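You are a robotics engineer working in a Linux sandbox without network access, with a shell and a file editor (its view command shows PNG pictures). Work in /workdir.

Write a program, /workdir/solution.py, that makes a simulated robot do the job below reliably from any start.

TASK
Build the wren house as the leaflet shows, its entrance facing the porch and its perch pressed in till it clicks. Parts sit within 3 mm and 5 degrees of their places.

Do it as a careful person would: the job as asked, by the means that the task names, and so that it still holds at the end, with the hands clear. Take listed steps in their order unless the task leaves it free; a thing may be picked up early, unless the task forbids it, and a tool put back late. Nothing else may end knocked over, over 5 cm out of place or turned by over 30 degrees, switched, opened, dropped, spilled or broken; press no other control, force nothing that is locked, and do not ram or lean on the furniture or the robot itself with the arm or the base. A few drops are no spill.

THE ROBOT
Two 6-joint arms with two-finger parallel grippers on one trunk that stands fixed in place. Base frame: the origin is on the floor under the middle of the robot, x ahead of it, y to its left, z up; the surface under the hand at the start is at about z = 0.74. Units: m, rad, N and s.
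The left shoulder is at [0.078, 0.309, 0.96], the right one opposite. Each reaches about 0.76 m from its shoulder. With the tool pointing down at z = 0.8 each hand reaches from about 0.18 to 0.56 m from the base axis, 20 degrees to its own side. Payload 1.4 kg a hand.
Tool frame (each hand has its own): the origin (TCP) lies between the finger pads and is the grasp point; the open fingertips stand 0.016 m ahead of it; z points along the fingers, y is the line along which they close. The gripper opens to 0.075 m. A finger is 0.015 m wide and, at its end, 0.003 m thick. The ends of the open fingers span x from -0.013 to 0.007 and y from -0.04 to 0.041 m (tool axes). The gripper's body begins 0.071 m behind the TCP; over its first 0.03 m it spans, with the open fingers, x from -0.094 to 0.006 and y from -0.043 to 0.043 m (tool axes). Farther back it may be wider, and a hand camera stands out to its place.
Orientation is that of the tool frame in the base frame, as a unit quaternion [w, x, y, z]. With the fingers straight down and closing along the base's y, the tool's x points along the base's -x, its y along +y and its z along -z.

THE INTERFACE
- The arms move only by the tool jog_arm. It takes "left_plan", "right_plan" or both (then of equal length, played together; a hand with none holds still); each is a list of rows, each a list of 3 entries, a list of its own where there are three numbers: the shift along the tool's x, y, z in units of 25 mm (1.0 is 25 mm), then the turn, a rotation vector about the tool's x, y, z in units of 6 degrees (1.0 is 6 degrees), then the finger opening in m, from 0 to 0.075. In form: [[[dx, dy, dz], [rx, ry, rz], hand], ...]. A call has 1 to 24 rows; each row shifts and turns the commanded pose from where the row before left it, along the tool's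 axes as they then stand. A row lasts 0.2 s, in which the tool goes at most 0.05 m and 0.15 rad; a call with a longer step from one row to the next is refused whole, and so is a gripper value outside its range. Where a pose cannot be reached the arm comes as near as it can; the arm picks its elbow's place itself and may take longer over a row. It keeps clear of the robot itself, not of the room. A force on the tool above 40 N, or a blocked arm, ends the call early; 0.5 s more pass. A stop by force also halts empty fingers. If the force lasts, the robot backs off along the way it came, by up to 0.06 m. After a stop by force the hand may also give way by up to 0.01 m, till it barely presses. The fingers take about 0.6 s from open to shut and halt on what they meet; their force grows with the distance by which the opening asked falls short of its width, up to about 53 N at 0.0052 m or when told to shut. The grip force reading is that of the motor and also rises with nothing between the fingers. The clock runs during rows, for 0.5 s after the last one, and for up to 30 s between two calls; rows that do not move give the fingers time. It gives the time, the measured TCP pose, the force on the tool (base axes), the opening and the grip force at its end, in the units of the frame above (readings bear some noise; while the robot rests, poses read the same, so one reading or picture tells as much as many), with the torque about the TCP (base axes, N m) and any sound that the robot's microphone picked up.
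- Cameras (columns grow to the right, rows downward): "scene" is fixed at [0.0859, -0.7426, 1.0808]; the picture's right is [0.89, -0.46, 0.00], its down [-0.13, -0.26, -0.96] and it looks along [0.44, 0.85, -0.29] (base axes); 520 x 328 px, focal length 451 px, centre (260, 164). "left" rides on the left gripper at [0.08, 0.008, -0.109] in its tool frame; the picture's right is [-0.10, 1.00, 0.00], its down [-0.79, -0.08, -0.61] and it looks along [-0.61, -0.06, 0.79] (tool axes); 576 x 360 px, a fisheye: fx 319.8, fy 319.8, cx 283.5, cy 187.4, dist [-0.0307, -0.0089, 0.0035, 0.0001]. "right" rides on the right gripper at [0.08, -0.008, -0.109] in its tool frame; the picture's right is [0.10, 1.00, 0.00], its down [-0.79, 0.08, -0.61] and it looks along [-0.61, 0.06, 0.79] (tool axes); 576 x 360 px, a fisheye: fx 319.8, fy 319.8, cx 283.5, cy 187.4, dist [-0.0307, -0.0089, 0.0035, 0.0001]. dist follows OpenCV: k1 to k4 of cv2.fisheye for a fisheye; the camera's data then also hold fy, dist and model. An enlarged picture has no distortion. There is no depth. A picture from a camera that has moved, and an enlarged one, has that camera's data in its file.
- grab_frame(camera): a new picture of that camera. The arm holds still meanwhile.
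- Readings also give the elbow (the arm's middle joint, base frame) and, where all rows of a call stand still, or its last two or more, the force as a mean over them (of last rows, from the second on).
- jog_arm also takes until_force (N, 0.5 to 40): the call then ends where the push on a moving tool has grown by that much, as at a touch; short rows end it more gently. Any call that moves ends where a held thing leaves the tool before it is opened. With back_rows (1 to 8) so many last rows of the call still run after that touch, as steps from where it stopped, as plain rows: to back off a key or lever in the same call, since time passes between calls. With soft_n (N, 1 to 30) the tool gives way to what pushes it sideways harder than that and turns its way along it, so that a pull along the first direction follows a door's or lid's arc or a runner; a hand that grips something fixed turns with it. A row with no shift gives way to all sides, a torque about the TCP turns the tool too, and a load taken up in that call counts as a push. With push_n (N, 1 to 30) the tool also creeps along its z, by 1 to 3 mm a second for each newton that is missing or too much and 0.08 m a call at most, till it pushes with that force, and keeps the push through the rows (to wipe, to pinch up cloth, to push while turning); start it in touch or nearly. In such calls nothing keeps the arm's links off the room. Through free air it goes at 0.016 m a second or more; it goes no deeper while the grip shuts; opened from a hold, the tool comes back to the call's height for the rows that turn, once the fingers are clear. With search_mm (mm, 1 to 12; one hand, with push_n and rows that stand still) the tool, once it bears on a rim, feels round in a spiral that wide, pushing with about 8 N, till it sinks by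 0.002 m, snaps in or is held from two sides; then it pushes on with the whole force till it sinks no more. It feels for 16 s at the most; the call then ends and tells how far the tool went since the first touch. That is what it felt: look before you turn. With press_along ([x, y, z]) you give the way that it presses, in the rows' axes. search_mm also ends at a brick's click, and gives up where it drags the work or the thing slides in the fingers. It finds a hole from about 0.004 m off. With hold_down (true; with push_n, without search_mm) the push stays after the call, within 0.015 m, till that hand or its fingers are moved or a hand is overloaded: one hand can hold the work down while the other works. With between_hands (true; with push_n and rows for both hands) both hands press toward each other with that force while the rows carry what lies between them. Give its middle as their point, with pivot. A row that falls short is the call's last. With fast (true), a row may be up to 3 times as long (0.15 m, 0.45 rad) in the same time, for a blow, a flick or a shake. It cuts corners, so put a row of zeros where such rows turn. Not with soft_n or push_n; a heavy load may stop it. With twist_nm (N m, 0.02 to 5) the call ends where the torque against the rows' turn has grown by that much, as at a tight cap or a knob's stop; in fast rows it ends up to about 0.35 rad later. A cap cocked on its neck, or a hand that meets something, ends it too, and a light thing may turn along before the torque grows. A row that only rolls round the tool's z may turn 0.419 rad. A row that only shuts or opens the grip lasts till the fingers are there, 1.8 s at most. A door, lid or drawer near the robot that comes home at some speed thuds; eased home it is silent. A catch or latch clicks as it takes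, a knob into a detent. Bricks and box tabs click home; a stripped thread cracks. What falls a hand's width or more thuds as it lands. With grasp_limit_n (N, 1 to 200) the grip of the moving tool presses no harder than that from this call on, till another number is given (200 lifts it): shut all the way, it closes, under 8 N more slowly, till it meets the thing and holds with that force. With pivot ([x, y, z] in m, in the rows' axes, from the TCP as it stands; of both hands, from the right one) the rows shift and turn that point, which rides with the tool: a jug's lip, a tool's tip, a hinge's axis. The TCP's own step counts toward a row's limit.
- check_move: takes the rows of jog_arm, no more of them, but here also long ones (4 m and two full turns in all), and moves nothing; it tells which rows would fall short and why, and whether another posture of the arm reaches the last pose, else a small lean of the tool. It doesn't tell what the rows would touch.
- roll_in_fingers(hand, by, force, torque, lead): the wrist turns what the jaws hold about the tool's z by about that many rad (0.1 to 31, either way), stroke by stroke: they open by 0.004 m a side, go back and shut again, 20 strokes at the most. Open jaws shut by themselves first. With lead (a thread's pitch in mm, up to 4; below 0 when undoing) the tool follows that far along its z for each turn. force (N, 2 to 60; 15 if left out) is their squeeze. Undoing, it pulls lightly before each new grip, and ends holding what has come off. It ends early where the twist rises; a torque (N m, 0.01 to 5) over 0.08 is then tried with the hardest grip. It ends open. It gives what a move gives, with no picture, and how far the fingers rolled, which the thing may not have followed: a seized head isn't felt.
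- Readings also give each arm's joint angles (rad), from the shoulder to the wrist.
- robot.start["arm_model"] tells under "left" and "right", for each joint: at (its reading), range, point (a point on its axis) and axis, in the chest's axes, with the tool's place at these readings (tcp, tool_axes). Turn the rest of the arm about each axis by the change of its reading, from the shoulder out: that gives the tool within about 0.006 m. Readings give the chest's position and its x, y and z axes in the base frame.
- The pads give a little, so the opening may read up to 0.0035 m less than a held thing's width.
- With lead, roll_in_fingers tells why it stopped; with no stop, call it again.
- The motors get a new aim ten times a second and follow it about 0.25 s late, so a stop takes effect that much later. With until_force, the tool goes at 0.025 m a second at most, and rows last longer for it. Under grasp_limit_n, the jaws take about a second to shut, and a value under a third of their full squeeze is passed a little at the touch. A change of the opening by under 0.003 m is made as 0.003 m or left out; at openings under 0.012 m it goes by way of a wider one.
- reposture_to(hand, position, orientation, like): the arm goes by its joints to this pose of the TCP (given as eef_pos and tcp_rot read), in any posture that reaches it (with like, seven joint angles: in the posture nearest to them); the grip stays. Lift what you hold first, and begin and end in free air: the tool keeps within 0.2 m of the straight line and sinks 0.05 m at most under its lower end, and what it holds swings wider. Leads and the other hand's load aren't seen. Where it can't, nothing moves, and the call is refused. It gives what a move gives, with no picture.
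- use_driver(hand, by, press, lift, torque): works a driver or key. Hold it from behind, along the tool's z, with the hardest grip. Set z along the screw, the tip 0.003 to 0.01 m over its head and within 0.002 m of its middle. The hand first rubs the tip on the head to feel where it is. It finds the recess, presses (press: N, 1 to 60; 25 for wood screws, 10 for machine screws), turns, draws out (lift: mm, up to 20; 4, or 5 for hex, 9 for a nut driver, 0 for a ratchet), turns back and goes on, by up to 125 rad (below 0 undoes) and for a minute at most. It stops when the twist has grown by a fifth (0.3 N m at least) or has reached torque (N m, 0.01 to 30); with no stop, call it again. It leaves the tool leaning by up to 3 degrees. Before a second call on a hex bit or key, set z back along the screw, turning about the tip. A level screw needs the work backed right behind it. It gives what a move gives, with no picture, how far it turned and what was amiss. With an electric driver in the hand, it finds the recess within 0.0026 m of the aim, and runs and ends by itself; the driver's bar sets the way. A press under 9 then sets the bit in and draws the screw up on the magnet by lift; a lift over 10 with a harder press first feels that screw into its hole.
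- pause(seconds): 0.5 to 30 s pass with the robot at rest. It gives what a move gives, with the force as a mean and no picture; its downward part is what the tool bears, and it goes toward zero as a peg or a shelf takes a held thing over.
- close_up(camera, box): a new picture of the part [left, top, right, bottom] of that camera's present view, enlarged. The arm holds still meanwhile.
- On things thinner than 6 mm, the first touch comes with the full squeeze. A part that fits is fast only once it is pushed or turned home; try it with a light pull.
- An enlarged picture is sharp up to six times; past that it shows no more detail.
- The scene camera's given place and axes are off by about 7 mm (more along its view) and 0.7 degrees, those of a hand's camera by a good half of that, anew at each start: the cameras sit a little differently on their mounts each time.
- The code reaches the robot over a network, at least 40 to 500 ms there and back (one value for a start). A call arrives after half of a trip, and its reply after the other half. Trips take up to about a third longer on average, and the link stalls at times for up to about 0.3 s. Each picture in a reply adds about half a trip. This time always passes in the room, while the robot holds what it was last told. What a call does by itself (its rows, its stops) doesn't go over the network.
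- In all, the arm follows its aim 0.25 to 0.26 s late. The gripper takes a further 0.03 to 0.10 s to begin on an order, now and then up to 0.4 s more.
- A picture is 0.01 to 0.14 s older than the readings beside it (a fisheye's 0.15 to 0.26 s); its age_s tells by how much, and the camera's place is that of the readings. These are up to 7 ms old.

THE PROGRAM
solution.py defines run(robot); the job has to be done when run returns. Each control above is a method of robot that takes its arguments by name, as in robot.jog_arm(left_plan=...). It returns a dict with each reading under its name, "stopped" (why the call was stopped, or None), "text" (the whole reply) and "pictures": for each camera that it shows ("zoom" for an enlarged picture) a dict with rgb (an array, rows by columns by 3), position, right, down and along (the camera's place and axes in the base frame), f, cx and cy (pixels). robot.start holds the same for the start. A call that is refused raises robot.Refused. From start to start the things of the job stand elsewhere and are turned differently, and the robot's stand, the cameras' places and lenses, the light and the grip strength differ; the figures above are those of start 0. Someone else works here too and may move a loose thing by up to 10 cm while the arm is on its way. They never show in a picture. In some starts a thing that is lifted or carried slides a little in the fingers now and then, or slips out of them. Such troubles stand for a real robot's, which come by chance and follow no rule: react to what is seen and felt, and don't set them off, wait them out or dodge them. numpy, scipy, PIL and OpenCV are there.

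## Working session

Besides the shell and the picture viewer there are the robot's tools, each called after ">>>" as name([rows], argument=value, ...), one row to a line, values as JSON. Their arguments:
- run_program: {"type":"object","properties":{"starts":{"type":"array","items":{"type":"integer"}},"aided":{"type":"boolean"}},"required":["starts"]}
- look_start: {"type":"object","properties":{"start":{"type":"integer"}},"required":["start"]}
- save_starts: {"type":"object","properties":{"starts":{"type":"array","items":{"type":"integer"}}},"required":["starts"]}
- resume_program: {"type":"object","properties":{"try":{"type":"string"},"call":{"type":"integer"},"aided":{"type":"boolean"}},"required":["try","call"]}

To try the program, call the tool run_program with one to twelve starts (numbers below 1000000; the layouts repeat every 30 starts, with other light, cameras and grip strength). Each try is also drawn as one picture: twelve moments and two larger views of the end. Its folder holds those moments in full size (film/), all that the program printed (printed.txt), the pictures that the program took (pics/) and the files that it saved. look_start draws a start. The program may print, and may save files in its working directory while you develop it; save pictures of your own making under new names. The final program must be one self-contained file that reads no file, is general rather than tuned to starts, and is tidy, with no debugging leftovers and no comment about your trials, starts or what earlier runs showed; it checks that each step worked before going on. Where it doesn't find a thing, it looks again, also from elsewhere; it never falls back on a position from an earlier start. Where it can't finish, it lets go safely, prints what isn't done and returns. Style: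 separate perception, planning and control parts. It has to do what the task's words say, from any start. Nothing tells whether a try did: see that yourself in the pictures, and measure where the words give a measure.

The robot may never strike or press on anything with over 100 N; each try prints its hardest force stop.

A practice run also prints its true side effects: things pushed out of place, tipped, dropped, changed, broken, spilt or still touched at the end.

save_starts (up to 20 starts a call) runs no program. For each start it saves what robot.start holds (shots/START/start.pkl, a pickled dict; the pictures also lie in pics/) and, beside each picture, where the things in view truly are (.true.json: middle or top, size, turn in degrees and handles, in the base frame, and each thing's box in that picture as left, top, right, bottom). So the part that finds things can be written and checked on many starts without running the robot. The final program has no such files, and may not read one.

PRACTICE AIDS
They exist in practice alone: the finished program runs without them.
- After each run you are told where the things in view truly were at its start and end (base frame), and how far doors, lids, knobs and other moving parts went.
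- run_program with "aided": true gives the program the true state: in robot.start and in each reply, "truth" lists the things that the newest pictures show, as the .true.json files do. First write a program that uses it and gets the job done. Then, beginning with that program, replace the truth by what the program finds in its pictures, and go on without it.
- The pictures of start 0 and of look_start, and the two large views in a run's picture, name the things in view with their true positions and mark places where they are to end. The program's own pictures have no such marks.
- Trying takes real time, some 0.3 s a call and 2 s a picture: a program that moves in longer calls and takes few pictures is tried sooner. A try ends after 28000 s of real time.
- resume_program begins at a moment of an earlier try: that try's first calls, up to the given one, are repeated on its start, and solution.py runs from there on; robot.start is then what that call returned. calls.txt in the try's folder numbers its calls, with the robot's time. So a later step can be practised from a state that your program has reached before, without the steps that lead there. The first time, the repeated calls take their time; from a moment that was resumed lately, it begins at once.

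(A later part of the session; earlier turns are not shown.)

>>> run_program(starts=[462,463,464,465,466,467,468,469,470,471,472,473], aided=false)

```text
start 462: the program ran to its end; ended at 560 s after 308 calls; force stops 0; side effects: none; picture: runs/058_start462/film.png
truly, at the start (base frame, m): wren house floor middle [0.389, -0.002, 0.749], turned -41.0 degrees; plain gable middle [0.552, 0.24, 0.828], turned -90.0 degrees; entrance gable middle [0.482, 0.24, 0.828], turned -90.0 degrees; wren house wall middle [0.407, 0.24, 0.803], turned -90.0 degrees; roof panel middle [0.524, -0.244, 0.759], turned -101.0 degrees; wren house wall middle [0.337, 0.24, 0.803], turned -90.0 degrees; roof panel middle [0.517, -0.4, 0.759], turned 112.0 degrees; ridge beam middle [0.356, -0.212, 0.758], turned 141.0 degrees; perch middle [0.387, -0.335, 0.755], turned 173.0 degrees; roof parts board middle [0.439, -0.312, 0.751], turned -90.0 degrees; slotted wall board middle [0.442, 0.24, 0.752], turned -90.0 degrees
truly, at the end (base frame, m): wren house floor middle [0.382, 0.001, 0.749], turned 149.0 degrees; plain gable middle [0.349, -0.054, 0.821], turned -31.0 degrees; entrance gable middle [0.4, 0.03, 0.821], turned 149.0 degrees; wren house wall middle [0.417, -0.038, 0.796], turned -121.0 degrees; roof panel middle [0.418, -0.039, 0.868], turned -32.0 degrees; roof panel middle [0.331, 0.015, 0.868], turned 148.0 degrees; ridge beam middle [0.374, -0.012, 0.892], turned 149.0 degrees; roof parts board middle [0.439, -0.312, 0.751], turned -90.0 degrees; slotted wall board middle [0.442, 0.24, 0.752], turned -90.0 degrees
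The house is built, and the perch has clicked.

start 463: the program ran to its end; ended at 458 s after 303 calls; force stops 0; side effects: none; picture: runs/058_start463/film.png
truly, at the start (base frame, m): wren house floor middle [0.306, 0.092, 0.749], turned 50.0 degrees; plain gable middle [0.447, 0.375, 0.828], turned -93.0 degrees; entrance gable middle [0.377, 0.379, 0.828], turned -93.0 degrees; wren house wall middle [0.302, 0.384, 0.803], turned -93.0 degrees; roof panel middle [0.393, -0.119, 0.759], turned 57.0 degrees; wren house wall middle [0.232, 0.388, 0.803], turned -93.0 degrees; roof panel middle [0.419, -0.306, 0.759], turned 68.0 degrees; ridge beam middle [0.234, -0.128, 0.758], turned 172.0 degrees; perch middle [0.267, -0.302, 0.755], turned 58.0 degrees; roof parts board middle [0.338, -0.206, 0.751], turned -94.0 degrees; slotted wall board middle [0.337, 0.382, 0.752], turned -93.0 degrees; wren house leaflet middle [0.636, 0.046, 0.873], turned -95.0 degrees
truly, at the end (base frame, m): wren house floor middle [0.314, 0.066, 0.749], turned 33.0 degrees; plain gable middle [0.279, 0.121, 0.821], turned -147.0 degrees; entrance gable middle [0.333, 0.037, 0.821], turned 33.0 degrees; wren house wall middle [0.348, 0.106, 0.796], turned 123.0 degrees; roof panel middle [0.349, 0.107, 0.868], turned 33.0 degrees; wren house wall middle [0.264, 0.052, 0.796], turned 123.0 degrees; roof panel middle [0.263, 0.051, 0.868], turned -147.0 degrees; ridge beam middle [0.306, 0.079, 0.892], turned -146.0 degrees; perch middle [0.343, 0.022, 0.794], turned -148.0 degrees; slotted wall board middle [0.337, 0.382, 0.752], turned -93.0 degrees; roof parts board middle [0.338, -0.206, 0.751], turned -94.0 degrees
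The house is built, and the perch has clicked.

start 464: the program ran to its end; ended at 434 s after 299 calls; force stops 0; side effects: none; picture: runs/058_start464/film.png
truly, at the start (base frame, m): wren house floor middle [0.475, 0.039, 0.749], turned -149.0 degrees; plain gable middle [0.548, 0.347, 0.828], turned -90.0 degrees; entrance gable middle [0.478, 0.347, 0.828], turned -90.0 degrees; wren house wall middle [0.403, 0.347, 0.803], turned -90.0 degrees; roof panel middle [0.483, -0.153, 0.759], turned -86.0 degrees; wren house wall middle [0.333, 0.347, 0.803], turned -90.0 degrees; roof panel middle [0.473, -0.307, 0.759], turned 79.0 degrees; ridge beam middle [0.354, -0.191, 0.758], turned -2.0 degrees; perch middle [0.423, -0.229, 0.755], turned 53.0 degrees; roof parts board middle [0.452, -0.23, 0.751], turned -92.0 degrees; slotted wall board middle [0.438, 0.347, 0.752], turned -90.0 degrees
truly, at the end (base frame, m): wren house floor middle [0.377, 0.09, 0.749], turned 47.0 degrees; plain gable middle [0.331, 0.135, 0.821], turned 47.0 degrees; entrance gable middle [0.403, 0.067, 0.821], turned 47.0 degrees; roof panel middle [0.402, 0.138, 0.868], turned 47.0 degrees; wren house wall middle [0.332, 0.064, 0.796], turned 137.0 degrees; roof panel middle [0.331, 0.063, 0.868], turned -133.0 degrees; ridge beam middle [0.367, 0.101, 0.892], turned 47.0 degrees; perch middle [0.416, 0.054, 0.794], turned -134.0 degrees; slotted wall board middle [0.438, 0.347, 0.752], turned -90.0 degrees; roof parts board middle [0.452, -0.23, 0.751], turned -92.0 degrees
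The house is built, and the perch has clicked.

start 465: the program ran to its end; ended at 490 s after 310 calls; force stops 0; side effects: none; picture: runs/058_start465/film.png
truly, at the start (base frame, m): wren house floor middle [0.469, 0.113, 0.749], turned 74.0 degrees; plain gable middle [0.498, 0.351, 0.828], turned -92.0 degrees; entrance gable middle [0.428, 0.353, 0.828], turned -92.0 degrees; wren house wall middle [0.353, 0.356, 0.803], turned -92.0 degrees; roof panel middle [0.419, -0.149, 0.759], turned -8.0 degrees; wren house wall middle [0.283, 0.358, 0.803], turned -92.0 degrees; roof panel middle [0.461, -0.316, 0.759], turned 89.0 degrees; ridge beam middle [0.268, -0.15, 0.758], turned -169.0 degrees; perch middle [0.287, -0.301, 0.755], turned 52.0 degrees; roof parts board middle [0.376, -0.249, 0.751], turned -84.0 degrees; slotted wall board middle [0.388, 0.354, 0.752], turned -92.0 degrees
truly, at the end (base frame, m): wren house floor middle [0.389, 0.11, 0.749], turned 44.0 degrees; plain gable middle [0.344, 0.156, 0.821], turned 44.0 degrees; entrance gable middle [0.413, 0.085, 0.821], turned 44.0 degrees; wren house wall middle [0.414, 0.155, 0.796], turned 134.0 degrees; roof panel middle [0.415, 0.157, 0.868], turned 45.0 degrees; wren house wall middle [0.343, 0.085, 0.796], turned 134.0 degrees; roof panel middle [0.342, 0.085, 0.868], turned -135.0 degrees; ridge beam middle [0.379, 0.121, 0.892], turned -134.0 degrees; perch middle [0.427, 0.072, 0.794], turned -136.0 degrees; slotted wall board middle [0.388, 0.354, 0.752], turned -92.0 degrees; roof parts board middle [0.376, -0.249, 0.751], turned -84.0 degrees
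The house is built, and the perch has clicked.

start 466: the program ran to its end; ended at 532 s after 314 calls; force stops 0; side effects: none; picture: runs/058_start466/film.png
truly, at the start (base frame, m): wren house floor middle [0.508, 0.176, 0.749], turned 100.0 degrees; plain gable middle [0.552, 0.39, 0.828], turned -90.0 degrees; entrance gable middle [0.482, 0.39, 0.828], turned -90.0 degrees; wren house wall middle [0.407, 0.39, 0.803], turned -90.0 degrees; roof panel middle [0.5, -0.114, 0.759], turned 88.0 degrees; wren house wall middle [0.337, 0.39, 0.803], turned -90.0 degrees; roof panel middle [0.509, -0.275, 0.759], turned 104.0 degrees; ridge beam middle [0.342, -0.135, 0.758], turned 0.0 degrees; perch middle [0.389, -0.131, 0.755], turned -35.0 degrees; roof parts board middle [0.442, -0.17, 0.751], turned -90.0 degrees; slotted wall board middle [0.442, 0.39, 0.752], turned -90.0 degrees
truly, at the end (base frame, m): wren house floor middle [0.436, 0.146, 0.749], turned 60.0 degrees; plain gable middle [0.38, 0.178, 0.821], turned -120.0 degrees; entrance gable middle [0.466, 0.13, 0.821], turned 60.0 degrees; wren house wall middle [0.447, 0.197, 0.796], turned 150.0 degrees; roof panel middle [0.448, 0.199, 0.868], turned 61.0 degrees; wren house wall middle [0.398, 0.11, 0.796], turned 150.0 degrees; roof panel middle [0.397, 0.109, 0.868], turned -119.0 degrees; ridge beam middle [0.423, 0.154, 0.892], turned 61.0 degrees; perch middle [0.482, 0.12, 0.794], turned -120.0 degrees; slotted wall board middle [0.442, 0.39, 0.752], turned -90.0 degrees; roof parts board middle [0.442, -0.17, 0.751], turned -90.0 degrees
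Setback: the floor is not seen where it should be.
The house is built, and the perch has clicked.

start 467: the program ran to its end; ended at 587 s after 301 calls; force stops 0; side effects: none; picture: runs/058_start467/film.png
truly, at the start (base frame, m): wren house floor middle [0.408, 0.097, 0.749], turned 44.0 degrees; plain gable middle [0.448, 0.344, 0.828], turned -91.0 degrees; entrance gable middle [0.378, 0.345, 0.828], turned -91.0 degrees; wren house wall middle [0.303, 0.346, 0.803], turned -91.0 degrees; roof panel middle [0.4, -0.117, 0.759], turned -168.0 degrees; wren house wall middle [0.233, 0.347, 0.803], turned -91.0 degrees; roof panel middle [0.303, -0.322, 0.759], turned 151.0 degrees; ridge beam middle [0.232, -0.131, 0.758], turned -3.0 degrees; perch middle [0.297, -0.138, 0.755], turned 1.0 degrees; roof parts board middle [0.338, -0.216, 0.751], turned -91.0 degrees; slotted wall board middle [0.338, 0.345, 0.752], turned -91.0 degrees
truly, at the end (base frame, m): wren house floor middle [0.38, 0.096, 0.749], turned 61.0 degrees; plain gable middle [0.324, 0.128, 0.821], turned 61.0 degrees; entrance gable middle [0.411, 0.08, 0.821], turned 61.0 degrees; wren house wall middle [0.392, 0.147, 0.796], turned 151.0 degrees; roof panel middle [0.393, 0.148, 0.868], turned 61.0 degrees; wren house wall middle [0.343, 0.059, 0.796], turned 151.0 degrees; roof panel middle [0.343, 0.059, 0.868], turned -119.0 degrees; ridge beam middle [0.368, 0.104, 0.892], turned 61.0 degrees; perch middle [0.427, 0.071, 0.794], turned -119.0 degrees; slotted wall board middle [0.338, 0.345, 0.752], turned -91.0 degrees; roof parts board middle [0.338, -0.216, 0.751], turned -91.0 degrees
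The house is built, and the perch has clicked.

start 468: the program ran to its end; ended at 474 s after 322 calls; force stops 0; side effects: none; picture: runs/058_start468/film.png
truly, at the start (base frame, m): wren house floor middle [0.479, -0.006, 0.749], turned -68.0 degrees; plain gable middle [0.551, 0.306, 0.828], turned -88.0 degrees; entrance gable middle [0.481, 0.304, 0.828], turned -88.0 degrees; wren house wall middle [0.406, 0.301, 0.803], turned -88.0 degrees; roof panel middle [0.524, -0.192, 0.759], turned 72.0 degrees; wren house wall middle [0.336, 0.299, 0.803], turned -88.0 degrees; roof panel middle [0.545, -0.359, 0.759], turned -139.0 degrees; ridge beam middle [0.357, -0.245, 0.758], turned 0.0 degrees; perch middle [0.415, -0.362, 0.755], turned 99.0 degrees; roof parts board middle [0.457, -0.28, 0.751], turned -90.0 degrees; slotted wall board middle [0.441, 0.302, 0.752], turned -88.0 degrees
truly, at the end (base frame, m): wren house floor middle [0.354, -0.035, 0.749], turned 1.0 degrees; plain gable middle [0.353, 0.03, 0.821], turned -179.0 degrees; entrance gable middle [0.355, -0.069, 0.821], turned 1.0 degrees; wren house wall middle [0.404, -0.019, 0.796], turned -89.0 degrees; roof panel middle [0.405, -0.019, 0.868], turned 1.0 degrees; wren house wall middle [0.304, -0.021, 0.796], turned -89.0 degrees; roof panel middle [0.303, -0.02, 0.868], turned -179.0 degrees; ridge beam middle [0.354, -0.019, 0.892], turned 1.0 degrees; perch middle [0.355, -0.088, 0.794], turned 1.0 degrees; slotted wall board middle [0.441, 0.302, 0.752], turned -88.0 degrees; roof parts board middle [0.457, -0.28, 0.751], turned -90.0 degrees
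Setback: the floor is not seen where it should be.
Setback: the roof panel slipped out of the fingers.
The house is built, and the perch has clicked.

start 469: the program ran to its end; ended at 528 s after 314 calls; force stops 0; side effects: none; picture: runs/058_start469/film.png
truly, at the start (base frame, m): wren house floor middle [0.402, 0.089, 0.749], turned 37.0 degrees; plain gable middle [0.499, 0.335, 0.828], turned -96.0 degrees; entrance gable middle [0.429, 0.342, 0.828], turned -96.0 degrees; wren house wall middle [0.355, 0.349, 0.803], turned -96.0 degrees; roof panel middle [0.406, -0.126, 0.759], turned -123.0 degrees; wren house wall middle [0.285, 0.356, 0.803], turned -96.0 degrees; roof panel middle [0.444, -0.316, 0.759], turned -26.0 degrees; ridge beam middle [0.291, -0.203, 0.758], turned 6.0 degrees; perch middle [0.298, -0.318, 0.776], turned 96.0 degrees; slotted wall board middle [0.389, 0.346, 0.752], turned -96.0 degrees; roof parts board middle [0.394, -0.228, 0.751], turned -84.0 degrees
truly, at the end (base frame, m): wren house floor middle [0.41, 0.088, 0.749], turned 37.0 degrees; plain gable middle [0.371, 0.139, 0.821], turned -143.0 degrees; entrance gable middle [0.431, 0.061, 0.821], turned 37.0 degrees; roof panel middle [0.442, 0.131, 0.868], turned 37.0 degrees; wren house wall middle [0.361, 0.07, 0.796], turned 127.0 degrees; roof panel middle [0.36, 0.069, 0.868], turned -143.0 degrees; ridge beam middle [0.401, 0.1, 0.892], turned 38.0 degrees; perch middle [0.442, 0.046, 0.794], turned 37.0 degrees; slotted wall board middle [0.389, 0.346, 0.752], turned -96.0 degrees; roof parts board middle [0.394, -0.228, 0.751], turned -84.0 degrees
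Setback: the perch slipped out of the fingers.
The house is built, and the perch has clicked.

start 470: the program ran to its end; ended at 469 s after 327 calls; force stops 0; side effects: none; picture: runs/058_start470/film.png
truly, at the start (base frame, m): wren house floor middle [0.311, 0.017, 0.749], turned 147.0 degrees; plain gable middle [0.449, 0.276, 0.828], turned -93.0 degrees; entrance gable middle [0.379, 0.28, 0.828], turned -93.0 degrees; wren house wall middle [0.304, 0.283, 0.803], turned -93.0 degrees; roof panel middle [0.402, -0.201, 0.759], turned -91.0 degrees; wren house wall middle [0.234, 0.286, 0.803], turned -93.0 degrees; roof panel middle [0.366, -0.342, 0.759], turned -27.0 degrees; ridge beam middle [0.247, -0.223, 0.758], turned -1.0 degrees; perch middle [0.304, -0.199, 0.755], turned -47.0 degrees; roof parts board middle [0.346, -0.259, 0.751], turned -91.0 degrees; slotted wall board middle [0.339, 0.281, 0.752], turned -93.0 degrees; wren house leaflet middle [0.634, -0.023, 0.873], turned -94.0 degrees
truly, at the end (base frame, m): wren house floor middle [0.314, 0.023, 0.749], turned 146.0 degrees; plain gable middle [0.279, -0.031, 0.821], turned -34.0 degrees; entrance gable middle [0.334, 0.051, 0.821], turned 146.0 degrees; roof panel middle [0.264, 0.039, 0.868], turned 146.0 degrees; wren house wall middle [0.347, -0.017, 0.796], turned -124.0 degrees; roof panel middle [0.349, -0.018, 0.868], turned -34.0 degrees; ridge beam middle [0.306, 0.011, 0.892], turned -34.0 degrees; slotted wall board middle [0.339, 0.281, 0.752], turned -93.0 degrees; roof parts board middle [0.346, -0.259, 0.751], turned -91.0 degrees
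Setback: the roof panel slipped out of the fingers.
The house is built, and the perch has clicked.

start 471: the program ran to its end; ended at 504 s after 324 calls; force stops 0; side effects: none; picture: runs/058_start471/film.png
truly, at the start (base frame, m): wren house floor middle [0.403, 0.093, 0.749], turned -46.0 degrees; plain gable middle [0.552, 0.34, 0.828], turned -90.0 degrees; entrance gable middle [0.482, 0.34, 0.828], turned -90.0 degrees; wren house wall middle [0.407, 0.34, 0.803], turned -90.0 degrees; roof panel middle [0.459, -0.125, 0.759], turned -94.0 degrees; wren house wall middle [0.337, 0.34, 0.803], turned -90.0 degrees; roof panel middle [0.453, -0.311, 0.759], turned -79.0 degrees; ridge beam middle [0.336, -0.178, 0.758], turned -3.0 degrees; perch middle [0.412, -0.225, 0.755], turned 178.0 degrees; roof parts board middle [0.434, -0.219, 0.751], turned -93.0 degrees; slotted wall board middle [0.442, 0.34, 0.752], turned -90.0 degrees
truly, at the end (base frame, m): wren house floor middle [0.411, 0.102, 0.749], turned 28.0 degrees; plain gable middle [0.381, 0.159, 0.821], turned 28.0 degrees; entrance gable middle [0.427, 0.071, 0.821], turned 28.0 degrees; wren house wall middle [0.448, 0.138, 0.796], turned 118.0 degrees; roof panel middle [0.449, 0.139, 0.868], turned 28.0 degrees; wren house wall middle [0.359, 0.092, 0.796], turned 118.0 degrees; roof panel middle [0.358, 0.091, 0.868], turned -152.0 degrees; ridge beam middle [0.404, 0.115, 0.892], turned 28.0 degrees; perch middle [0.436, 0.055, 0.794], turned -153.0 degrees; slotted wall board middle [0.442, 0.34, 0.752], turned -90.0 degrees; roof parts board middle [0.434, -0.219, 0.751], turned -93.0 degrees
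The house is built, and the perch has clicked.

start 472: the program ran to its end; ended at 505 s after 264 calls; force stops 0; side effects: none; picture: runs/058_start472/film.png
truly, at the start (base frame, m): wren house floor middle [0.443, 0.167, 0.749], turned 19.0 degrees; plain gable middle [0.599, 0.418, 0.828], turned -88.0 degrees; entrance gable middle [0.529, 0.416, 0.828], turned -88.0 degrees; wren house wall middle [0.454, 0.414, 0.803], turned -88.0 degrees; roof panel middle [0.551, -0.063, 0.759], turned -88.0 degrees; wren house wall middle [0.384, 0.411, 0.803], turned -88.0 degrees; roof panel middle [0.592, -0.228, 0.759], turned 53.0 degrees; ridge beam middle [0.423, -0.049, 0.758], turned 14.0 degrees; perch middle [0.449, -0.22, 0.755], turned 20.0 degrees; roof parts board middle [0.498, -0.124, 0.751], turned -88.0 degrees; slotted wall board middle [0.489, 0.415, 0.752], turned -88.0 degrees
truly, at the end (base frame, m): wren house floor middle [0.448, 0.167, 0.749], turned 19.0 degrees; plain gable middle [0.427, 0.228, 0.821], turned -161.0 degrees; entrance gable middle [0.459, 0.135, 0.821], turned 19.0 degrees; wren house wall middle [0.49, 0.197, 0.796], turned 109.0 degrees; roof panel middle [0.492, 0.198, 0.868], turned 19.0 degrees; wren house wall middle [0.396, 0.165, 0.796], turned 109.0 degrees; roof panel middle [0.395, 0.165, 0.868], turned -161.0 degrees; ridge beam middle [0.443, 0.182, 0.892], turned 19.0 degrees; perch middle [0.466, 0.117, 0.794], turned -161.0 degrees; slotted wall board middle [0.489, 0.415, 0.752], turned -88.0 degrees
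The house is built, and the perch has clicked.

start 473: the program ran to its end; ended at 586 s after 329 calls; force stops 0; side effects: none; picture: runs/058_start473/film.png
truly, at the start (base frame, m): wren house floor middle [0.42, 0.072, 0.749], turned -14.0 degrees; plain gable middle [0.551, 0.352, 0.828], turned -93.0 degrees; entrance gable middle [0.481, 0.356, 0.828], turned -93.0 degrees; wren house wall middle [0.406, 0.36, 0.803], turned -93.0 degrees; roof panel middle [0.47, -0.127, 0.759], turned 48.0 degrees; wren house wall middle [0.336, 0.363, 0.803], turned -93.0 degrees; roof panel middle [0.523, -0.327, 0.759], turned -12.0 degrees; ridge beam middle [0.339, -0.189, 0.758], turned 1.0 degrees; perch middle [0.393, -0.25, 0.755], turned -138.0 degrees; roof parts board middle [0.44, -0.223, 0.751], turned -89.0 degrees; slotted wall board middle [0.441, 0.358, 0.752], turned -93.0 degrees
truly, at the end (base frame, m): wren house floor middle [0.419, 0.098, 0.749], turned 45.0 degrees; plain gable middle [0.374, 0.144, 0.821], turned 45.0 degrees; entrance gable middle [0.444, 0.074, 0.821], turned 45.0 degrees; roof panel middle [0.445, 0.145, 0.868], turned 45.0 degrees; wren house wall middle [0.374, 0.073, 0.796], turned 135.0 degrees; roof panel middle [0.372, 0.072, 0.868], turned -135.0 degrees; ridge beam middle [0.409, 0.109, 0.892], turned 46.0 degrees; perch middle [0.457, 0.06, 0.794], turned -136.0 degrees; slotted wall board middle [0.441, 0.358, 0.752], turned -93.0 degrees; roof parts board middle [0.44, -0.223, 0.751], turned -89.0 degrees
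Setback: the floor is not seen where it should be.
The house is built, and the perch has clicked.
```

```bash
cd /workdir; cat dev/measure.py; ls runs/058_start462
```

```text
"""Reads lines 'start: name x y z turn; ...' and prints the worst miss of any part against its place on the floor."""
import sys,numpy as np
s35,c35=np.sin(np.radians(35)),np.cos(np.radians(35))
want={'p':[(0,65,72)],'e':[(0,-35,72)],'w':[(50,15,47),(-50,15,47)],'r':[(51,15,119),(-51,15,119)],'b':[(0,15,143)],'c':[(0,-53.5,45)]}
for line in sys.stdin:
    if not line.strip(): continue
    n,rest=line.split(':'); T=[(w[0],np.array(w[1:4],float),float(w[4])) for w in map(str.split,rest.split(';'))]
    _,f,a=T[0]; c,s=np.cos(np.radians(a)),np.sin(np.radians(a)); out=[]
    for k,p,b in T[1:]:
        d=p-f; l=np.array([c*d[0]+s*d[1],-s*d[0]+c*d[1],d[2]])
        turn=(b-a-(90 if k=='w' else 0)+90)%180-90 if k!='e' else (b-a+180)%360-180
        out.append((k,min(np.linalg.norm(l-w) for w in want[k]),abs(turn)))
    print(n,'worst %.1f mm %.0f deg'%(max(o[1] for o in out),max(o[2] for o in out)),'listed',''.join(o[0] for o in out))
calls.txt
film
film.png
pics
printed.txt
solution.py
```

View /workdir/runs/058_start470/film.png

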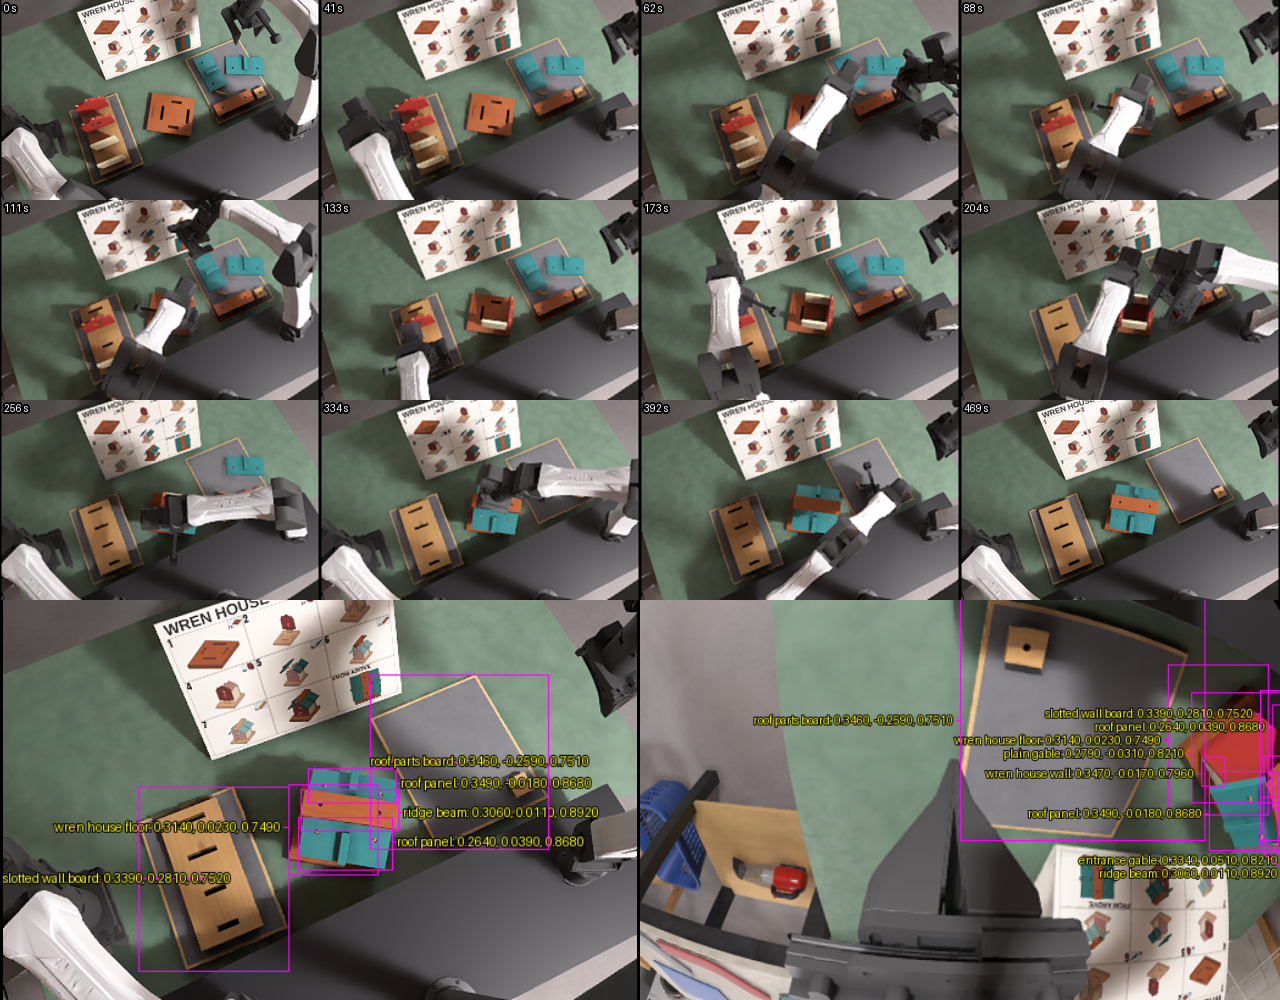

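```bash
cd /workdir; python dev/measure.py <<'EOF'
462: f 382 1 749 149; p 349 -54 821 -31; e 400 30 821 149; w 417 -38 796 -121; r 418 -39 868 -32; r 331 15 868 148; b 374 -12 892 149
463: f 314 66 749 33; p 279 121 821 -147; e 333 37 821 33; w 348 106 796 123; r 349 107 868 33; w 264 52 796 123; r 263 51 868 -147; b 306 79 892 -146; c 343 22 794 -148
464: f 377 90 749 47; p 331 135 821 47; e 403 67 821 47; r 402 138 868 47; w 332 64 796 137; r 331 63 868 -133; b 367 101 892 47; c 416 54 794 -134
465: f 389 110 749 44; p 344 156 821 44; e 413 85 821 44; w 414 155 796 134; r 415 157 868 45; w 343 85 796 134; r 342 85 868 -135; b 379 121 892 -134; c 427 72 794 -136
466: f 436 146 749 60; p 380 178 821 -120; e 466 130 821 60; w 447 197 796 150; r 448 199 868 61; w 398 110 796 150; r 397 109 868 -119; b 423 154 892 61; c 482 120 794 -120
467: f 380 96 749 61; p 324 128 821 61; e 411 80 821 61; w 392 147 796 151; r 393 148 868 61; w 343 59 796 151; r 343 59 868 -119; b 368 104 892 61; c 427 71 794 -119
468: f 354 -35 749 1; p 353 30 821 -179; e 355 -69 821 1; w 404 -19 796 -89; r 405 -19 868 1; w 304 -21 796 -89; r 303 -20 868 -179; b 354 -19 892 1; c 355 -88 794 1
469: f 410 88 749 37; p 371 139 821 -143; e 431 61 821 37; r 442 131 868 37; w 361 70 796 127; r 360 69 868 -143; b 401 100 892 38; c 442 46 794 37
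470: f 314 23 749 146; p 279 -31 821 -34; e 334 51 821 146; r 264 39 868 146; w 347 -17 796 -124; r 349 -18 868 -34; b 306 11 892 -34
471: f 411 102 749 28; p 381 159 821 28; e 427 71 821 28; w 448 138 796 118; r 449 139 868 28; w 359 92 796 118; r 358 91 868 -152; b 404 115 892 28; c 436 55 794 -153
472: f 448 167 749 19; p 427 228 821 -161; e 459 135 821 19; w 490 197 796 109; r 492 198 868 19; w 396 165 796 109; r 395 165 868 -161; b 443 182 892 19; c 466 117 794 -161
473: f 419 98 749 45; p 374 144 821 45; e 444 74 821 45; r 445 145 868 45; w 374 73 796 135; r 372 72 868 -135; b 409 109 892 46; c 457 60 794 -136
EOF
for s in 058_start462 058_start470 057_start453 057_start461; do echo == $s; tail -n 12 runs/$s/calls.txt | cut -c1-200; done; cat dev/mkexp.sh; cat dev/resume_part.py; sed -n '/^def run/,$p' solution.py
```

```text
462 worst 1.0 mm 1 deg listed pewrrb
463 worst 0.9 mm 1 deg listed pewrwrbc
464 worst 1.7 mm 1 deg listed perwrbc
465 worst 1.1 mm 2 deg listed pewrwrbc
466 worst 1.5 mm 1 deg listed pewrwrbc
467 worst 1.4 mm 0 deg listed pewrwrbc
468 worst 1.1 mm 0 deg listed pewrwrbc
469 worst 1.0 mm 1 deg listed perwrbc
470 worst 1.4 mm 0 deg listed perwrb
471 worst 1.0 mm 1 deg listed pewrwrbc
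472 worst 1.2 mm 0 deg listed pewrwrbc
473 worst 1.0 mm 1 deg listed perwrbc
== 058_start462
297 538.7 s jog_arm
298 540.6 s jog_arm
299 542.5 s jog_arm
300 544.5 s jog_arm
301 544.9 s grab_frame
302 545.6 s grab_frame
303 546.2 s close_up
304 547.9 s jog_arm
305 549.9 s jog_arm
306 551.6 s jog_arm
307 555.5 s jog_arm
308 560.3 s jog_arm
== 058_start470
316 451.3 s jog_arm
317 452.9 s jog_arm
318 454.5 s jog_arm
319 456.1 s jog_arm
320 456.3 s grab_frame
321 456.5 s grab_frame
322 456.7 s close_up
323 457.9 s jog_arm
324 459.6 s jog_arm
325 461.2 s jog_arm
326 464.9 s jog_arm
327 469.4 s jog_arm
== 057_start453
289 569.6 s jog_arm
290 571.6 s jog_arm
291 573.6 s jog_arm
292 575.6 s jog_arm
293 576.1 s grab_frame
294 577.0 s grab_frame
295 577.8 s close_up
296 579.5 s jog_arm
297 581.6 s jog_arm
298 583.5 s jog_arm
299 587.3 s jog_arm
300 592.1 s jog_arm
== 057_start461
356 612.1 s jog_arm
357 613.9 s jog_arm
358 615.6 s jog_arm
359 617.3 s jog_arm
360 617.6 s grab_frame
361 618.0 s grab_frame
362 618.4 s close_up
363 620.6 s jog_arm
364 622.4 s jog_arm
365 624.0 s jog_arm
366 627.7 s jog_arm
367 632.3 s jog_arm
#!/bin/bash
# mkexp.sh EXPERIMENT_FILE : solution = sources + resume support + experiment + hooks
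cd /workdir/src; python build.py /tmp/plain.py >/dev/null; python build.py /tmp/withdev.py dev >/dev/null
n=$(wc -l < /tmp/plain.py)
( cat /tmp/plain.py ../dev/resume_part.py $1; tail -n +$((n+1)) /tmp/withdev.py ) > ../solution.py


def restored(robot, run, n):
    """Dev: a Builder with the state saved before view n of a run."""
    import glob, pickle
    d = glob.glob('/workdir/runs/' + run + '*')[0]
    D = pickle.load(open(sorted(glob.glob(d + '/v/%03d_*.pkl' % n))[0], 'rb')); st = D['state']
    now, first = robot.start, pickle.load(open(d + '/start.pkl', 'rb'))
    class Proxy:
        start = first
        def __getattr__(self, k): return getattr(robot, k)
    b = Builder(Proxy()); sc, c = b.scene, b.control
    sc.errors, sc.covariance, sc.q, sc.mounts = st['errors'], st['cov'], st['q'], st['mounts']
    for t, (on, local, missing) in zip(sc.things, st['things']):
        t.on = sc.things[on] if isinstance(on, int) else on; t.local = local; t.missing = missing
    for f in sorted(glob.glob(d + '/v/*.pkl'))[::-1]:
        for v in pickle.load(open(f, 'rb'))['views']: c.casts.setdefault(v['hand'], v['cast'])
        if len(c.casts) == 2: break
    for h in HANDS:
        c.first_pictures[h] = [None] * 4; c.drives[h] = Drive(sc.arms[h].inverse(read_pose(now, h))[0])
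        c.openings[h] = SHUT if sc.load(h) or now[h + '_finger_gap'] < 0.002 else min(now[h + '_finger_gap'], OPEN)
    c._note(now, {}); b.surveys, b.sited = 1, True
    return b
def run(robot):
    Builder(robot).build()
```

```bash
cd /workdir; grep -n -E "^class |^def |^    def " solution.py | sed -n 1,260p
```

```text
31:def unit(v):
36:def pose(R=None, p=None):
45:def shift(x=0.0, y=0.0, z=0.0):
50:def turn(axis, degrees):
54:def spin(axis, angles):
63:def rot(v):
73:def rotvec(R):
81:def twist(x):
85:def twist_of(T):
89:def inv(T):
93:def apply(T, points):
99:def apart(A, B):
105:def between(A, B, count):
111:def doubt(mm, degrees):
116:def carry_over(T):
133:def rect(x0, x1, y0, y1):
137:class Shape:
140:    def __init__(self, name, colour):
144:    def solid(self, points):
149:    def box(self, x0, x1, y0, y1, z0, z1):
153:    def edge(self, a, b, n1, n2, colour=None, kind=SHARP, spacing=3.0):
162:    def prism(self, outline, lo, hi, axes, colour=None, skip=(), spacing=3.0):
183:    def rod(self, start, axis, profile, colour=None, spacing=1.5, sides=16):
209:    def opening(self, loop, normal, spacing=2.0):
216:    def hole(self, centre, normal, radius, sides=16):
222:    def done(self):
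242:def floor_shape():
251:def add_tab(shape, half):
256:def gable_shape(entrance):
271:def wall_shape():
277:def panel_shape():
287:def beam_shape():
296:def perch_shape():
303:def tray_shape():
318:def hand_shape(gap):
362:def set_on_level(shape, T):
367:def leanings(shape):
404:def drawn_out(shape, mm):
424:def hue_of(rgb):
429:def colour_cast(pictures):
438:def camera_of(picture):
443:class View:
449:    def __init__(self, picture, cast, hand, q, gap):
461:    def own_hand(self):
464:    def _bend(self, angle):
468:    def project(self, P):
476:    def rays(self, pixels):
486:    def inside(self, pixels, margin=3):
489:    def _near_hues(self, a, b, width):
495:    def likeness(self, colour):
509:    def covered(self, bodies):
518:    def filling(self, shape, T, masked):
523:    def shows(self, points, bodies):
529:def sample(image, pixels):
533:def hidden(P, bodies, slack=0.0008):
554:def placed(group, T):
558:class Outline:
561:    def __init__(self, view, group, T, others=(), whole=False):
590:    def __len__(self):
593:    def likeness(self, pixels, rows=slice(None)):
601:    def silhouette(self, count):
606:    def find_edges(self, reach):
631:    def match(self, T, scale):
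647:    def promise(self):
653:def without_swelling(normal):
658:class Fit:
667:    def __init__(self, views, group, guess, covariance, others=(), reach=14, prior=None):
688:    def _weigh(self, scale):
695:    def merit(self):
700:def align_by_colour(view, group, T, degrees, others=()):
719:def coloured_spots(view, colour, height, step, masked):
730:def rate_poses(views, group, rest, spots, headings, step, known):
758:def likeliest(rated, step, count):
777:class Thing:
783:    def __init__(self, shape, on=None, local=None):
788:    def held(self):
792:class Scene:
807:    def __init__(self, arms, mounts, lenses):
826:    def bias(self, hand, q):
830:    def tool(self, hand, q=None):
835:    def posture(self, hand, tools):
839:    def angles(self, hand, tools):
844:    def margin(self, hand, tools):
850:    def arm_moved(self, hand, q):
860:    def _tool_slopes(self, hand):
868:    def place_views(self, views):
873:    def find_fingers(self, view):
884:    def where(self, thing):
891:    def site(self):
895:    def load(self, hand):
898:    def root(self, thing):
901:    def group(self, thing):
904:    def bodies(self, *but):
910:    def put(self, thing, on, T, covariance):
918:    def attach(self, part, place):
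921:    def lose(self, thing):
926:    def drop(self, thing):
933:    def grasped(self, thing, grip):
938:    def hold(self, thing, hand, local):
942:    def loosen_house(self, mm):
946:    def loosen_load(self, hand, mm, across=0.1):
952:    def _sight_slopes(self, hand, thing):
962:    def sight_doubt(self, hand, thing):
966:    def _weigh(self, hand, thing, fit):
973:    def _update(self, hand, thing, fit):
985:    def _accept(self, hand, thing, fit):
996:    def support(self, point):
1008:    def front(self):
1013:    def loose(self, shape):
1016:    def free_places(self, shape):
1020:    def sockets(self, thing):
1031:    def resting_pose(self, thing, T):
1045:    def _fit(self, views, thing, guess, covariance):
1051:    def blinds(self, hand, thing):
1058:    def promise(self, hand, tool, part):
1068:    def _begin(self, views):
1072:    def _laid_flat(self, view, T):
1079:    def _best_twin(self, views, thing, fit, lead):
1088:    def sight(self, views, thing, lead=None):
1120:    def lookalikes(self, thing):
1125:    def anchor(self, thing):
1129:    def _lying(self, view, thing, rests, tilt):
1161:    def _ring_side(self, view, gable, fit):
1173:    def _seated(self, view, thing, socket):
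1186:    def search(self, views, thing, sockets=()):
1197:    def search_wide(self, views, thing, middle, spread, headings, step):
1211:    def take_stock(self, views):
1240:def best_fit(fits):
1244:def level_doubt(T, mm, degrees):
1250:def twin_poses(thing, T):
1275:class Kinematics:
1283:    def __init__(self, start, hand):
1299:    def links(self, q):
1312:    def forward(self, q):
1315:    def inverse(self, T):
1333:    def margin(self, q):
1336:    def sag(self, q):
1350:    def give(self, q, point, force):
1355:    def spheres(self, q):
1364:def hand_spheres():
1382:def hand_centres(tools, gaps):
1387:def clearance(centres, radii, bodies, cap=0.02):
1405:class Grips:
1411:    def __init__(self, shape, rows):
1422:def pinches(x, y, tip, headings, tilts, width, opening, cost=0.0, rest=SAME, best=0):
1434:def rim_pinches(shape, upright, angles, headings, width):
1444:def panel_scoops():
1462:def board_grips(shape):
1480:def panel_grips():
1487:def beam_grips():
1495:def perch_grips():
1503:def floor_grips():
1510:def finished_house(*but):
1515:def backing_poses():
1543:class Setback(Exception):
1548:class Grip:
1558:    def listed(cls, hand, grips, index, turned=SAME):
1562:    def leaves_room(self, other):
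1568:class Fitting:
1571:    def __init__(self, scene, part, seat):
1576:    def tool(self, out, aside=SAME):
1581:    def offsets(self, aside=SAME):
1585:    def miss(self, aside=SAME):
1588:    def depth(self):
1591:    def entered(self):
1594:    def squared(self):
1599:    def dithers(self):
1605:def travel(A, B):
1610:def cheapest(costs):
1616:def shortest_way(nodes, weights, free):
1635:def flat_poses(rows):
1643:def place_poses(shape, places):
1649:def let_go(widths):
1654:class Hunt:
1657:    def __init__(self, scene, thing):
1666:    def next_spot(self):
1671:    def searched(self, view):
1681:class Sliding:
1686:    def __init__(self, scene):
1691:    def poses(rows):
1695:    def steps(a, b):
1698:    def room(self, rows):
1701:    def free(self, a, b):
1706:    def path(self, site, random):
1718:class Planner:
1724:    def __init__(self, scene):
1730:    def strain(self, hand, *stages):
1734:    def spheres(self, hand, tools, gaps):
1738:    def room(self, hand, tools, gaps, bodies, load=None, other=None, furniture=FURNITURE):
1757:    def other_arm(self, hand, tool=None, gap=None):
1764:    def rate(self, hand, tools, hovers, gaps, bodies, other=None):
1779:    def route(self, hand, goal):
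1813:    def way_out(self, hand, tool, gap, ways=None, load=None, other=None):
1832:    def ways_off(self, thing):
1841:    def viewpoints(self, hand, point):
1859:    def witnesses(self, hand, part):
1875:    def picking(self, shape, T, bodies):
1881:    def take_costs(self, part, *gone):
1885:    def grips_on(self, part, costs):
1892:    def placing(self, hand, part, places, tools, widths):
1899:    def place_costs(self, part, places):
1904:    def seat(self, part, places):
1909:    def errand(self, shape):
1925:    def first_grip(self, part, take, put):
1935:    def obstacle(self, part):
1944:    def inset(self, points):
1950:    def open_spots(self, shape, rest, margin, bodies, step, degrees):
1963:    def stopover(self, part, put, held):
1994:    def second_grips(self, shape, put, held):
2008:    def meeting(self, part, put, held):
2032:    def refuge(self, part):
2042:    def backing_costs(self, hand, house, bodies, other=None):
2046:    def backing(self, hand, tool):
2055:    def steps_left(self):
2076:    def site_costs(self, sites, steps, thorough):
2094:    def sites(self):
2113:    def can_build(self):
2119:    def slide(self, site):
2136:    def landings(self, part, way):
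2152:    def pushers(self, part, heading):
2164:    def nudge(self, part):
2198:def read_pose(reply, hand):
2203:class Drive:
2210:    def __init__(self, reading):
2214:    def angles(self):
2217:    def steps(self, path):
2226:    def note(self, reading, steps=()):
2238:class Control:
2241:    def __init__(self, robot):
2252:    def _note(self, reply, steps):
2262:    def _listen(self, reply):
2265:    def jog(self, commands, **options):
2282:    def _play(self, hand, path, **options):
2289:    def _check_loads(self):
2296:    def follow(self, hand, way):
2310:    def line(self, hand, tools, step):
2321:    def move(self, hand, *tools, step=0.012, **options):
2326:    def settle(self, hand, tool, miss, tolerance):
2336:    def fingers(self, hand, opening):
2342:    def box_round(self, hand, points):
2352:    def look(self, hand, box=None):
2365:class Squeeze:
2368:    def __init__(self, control, pushes):
2373:    def _jog(self, commands):
2380:    def ground(self, hand):
2385:    def to(self, newtons):
2395:    def stir(self, hand, offsets):
2408:def overview(x, y, z, heading):
2417:class Builder:
2424:    def __init__(self, robot):
2434:    def go(self, hand, tool):
2441:    def go_to_any(self, hand, tools):
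2452:    def park(self, hand):
2456:    def withdraw(self, hand, ways=None):
2465:    def working_at(self, hand, tool):
2475:    def views(self, hand, *things):
2480:    def require(self, thing, seen):
2486:    def see(self, hand, thing, lead=None):
2491:    def see_at_house(self, part, hands):
2508:    def watch(self, hand, part):
```

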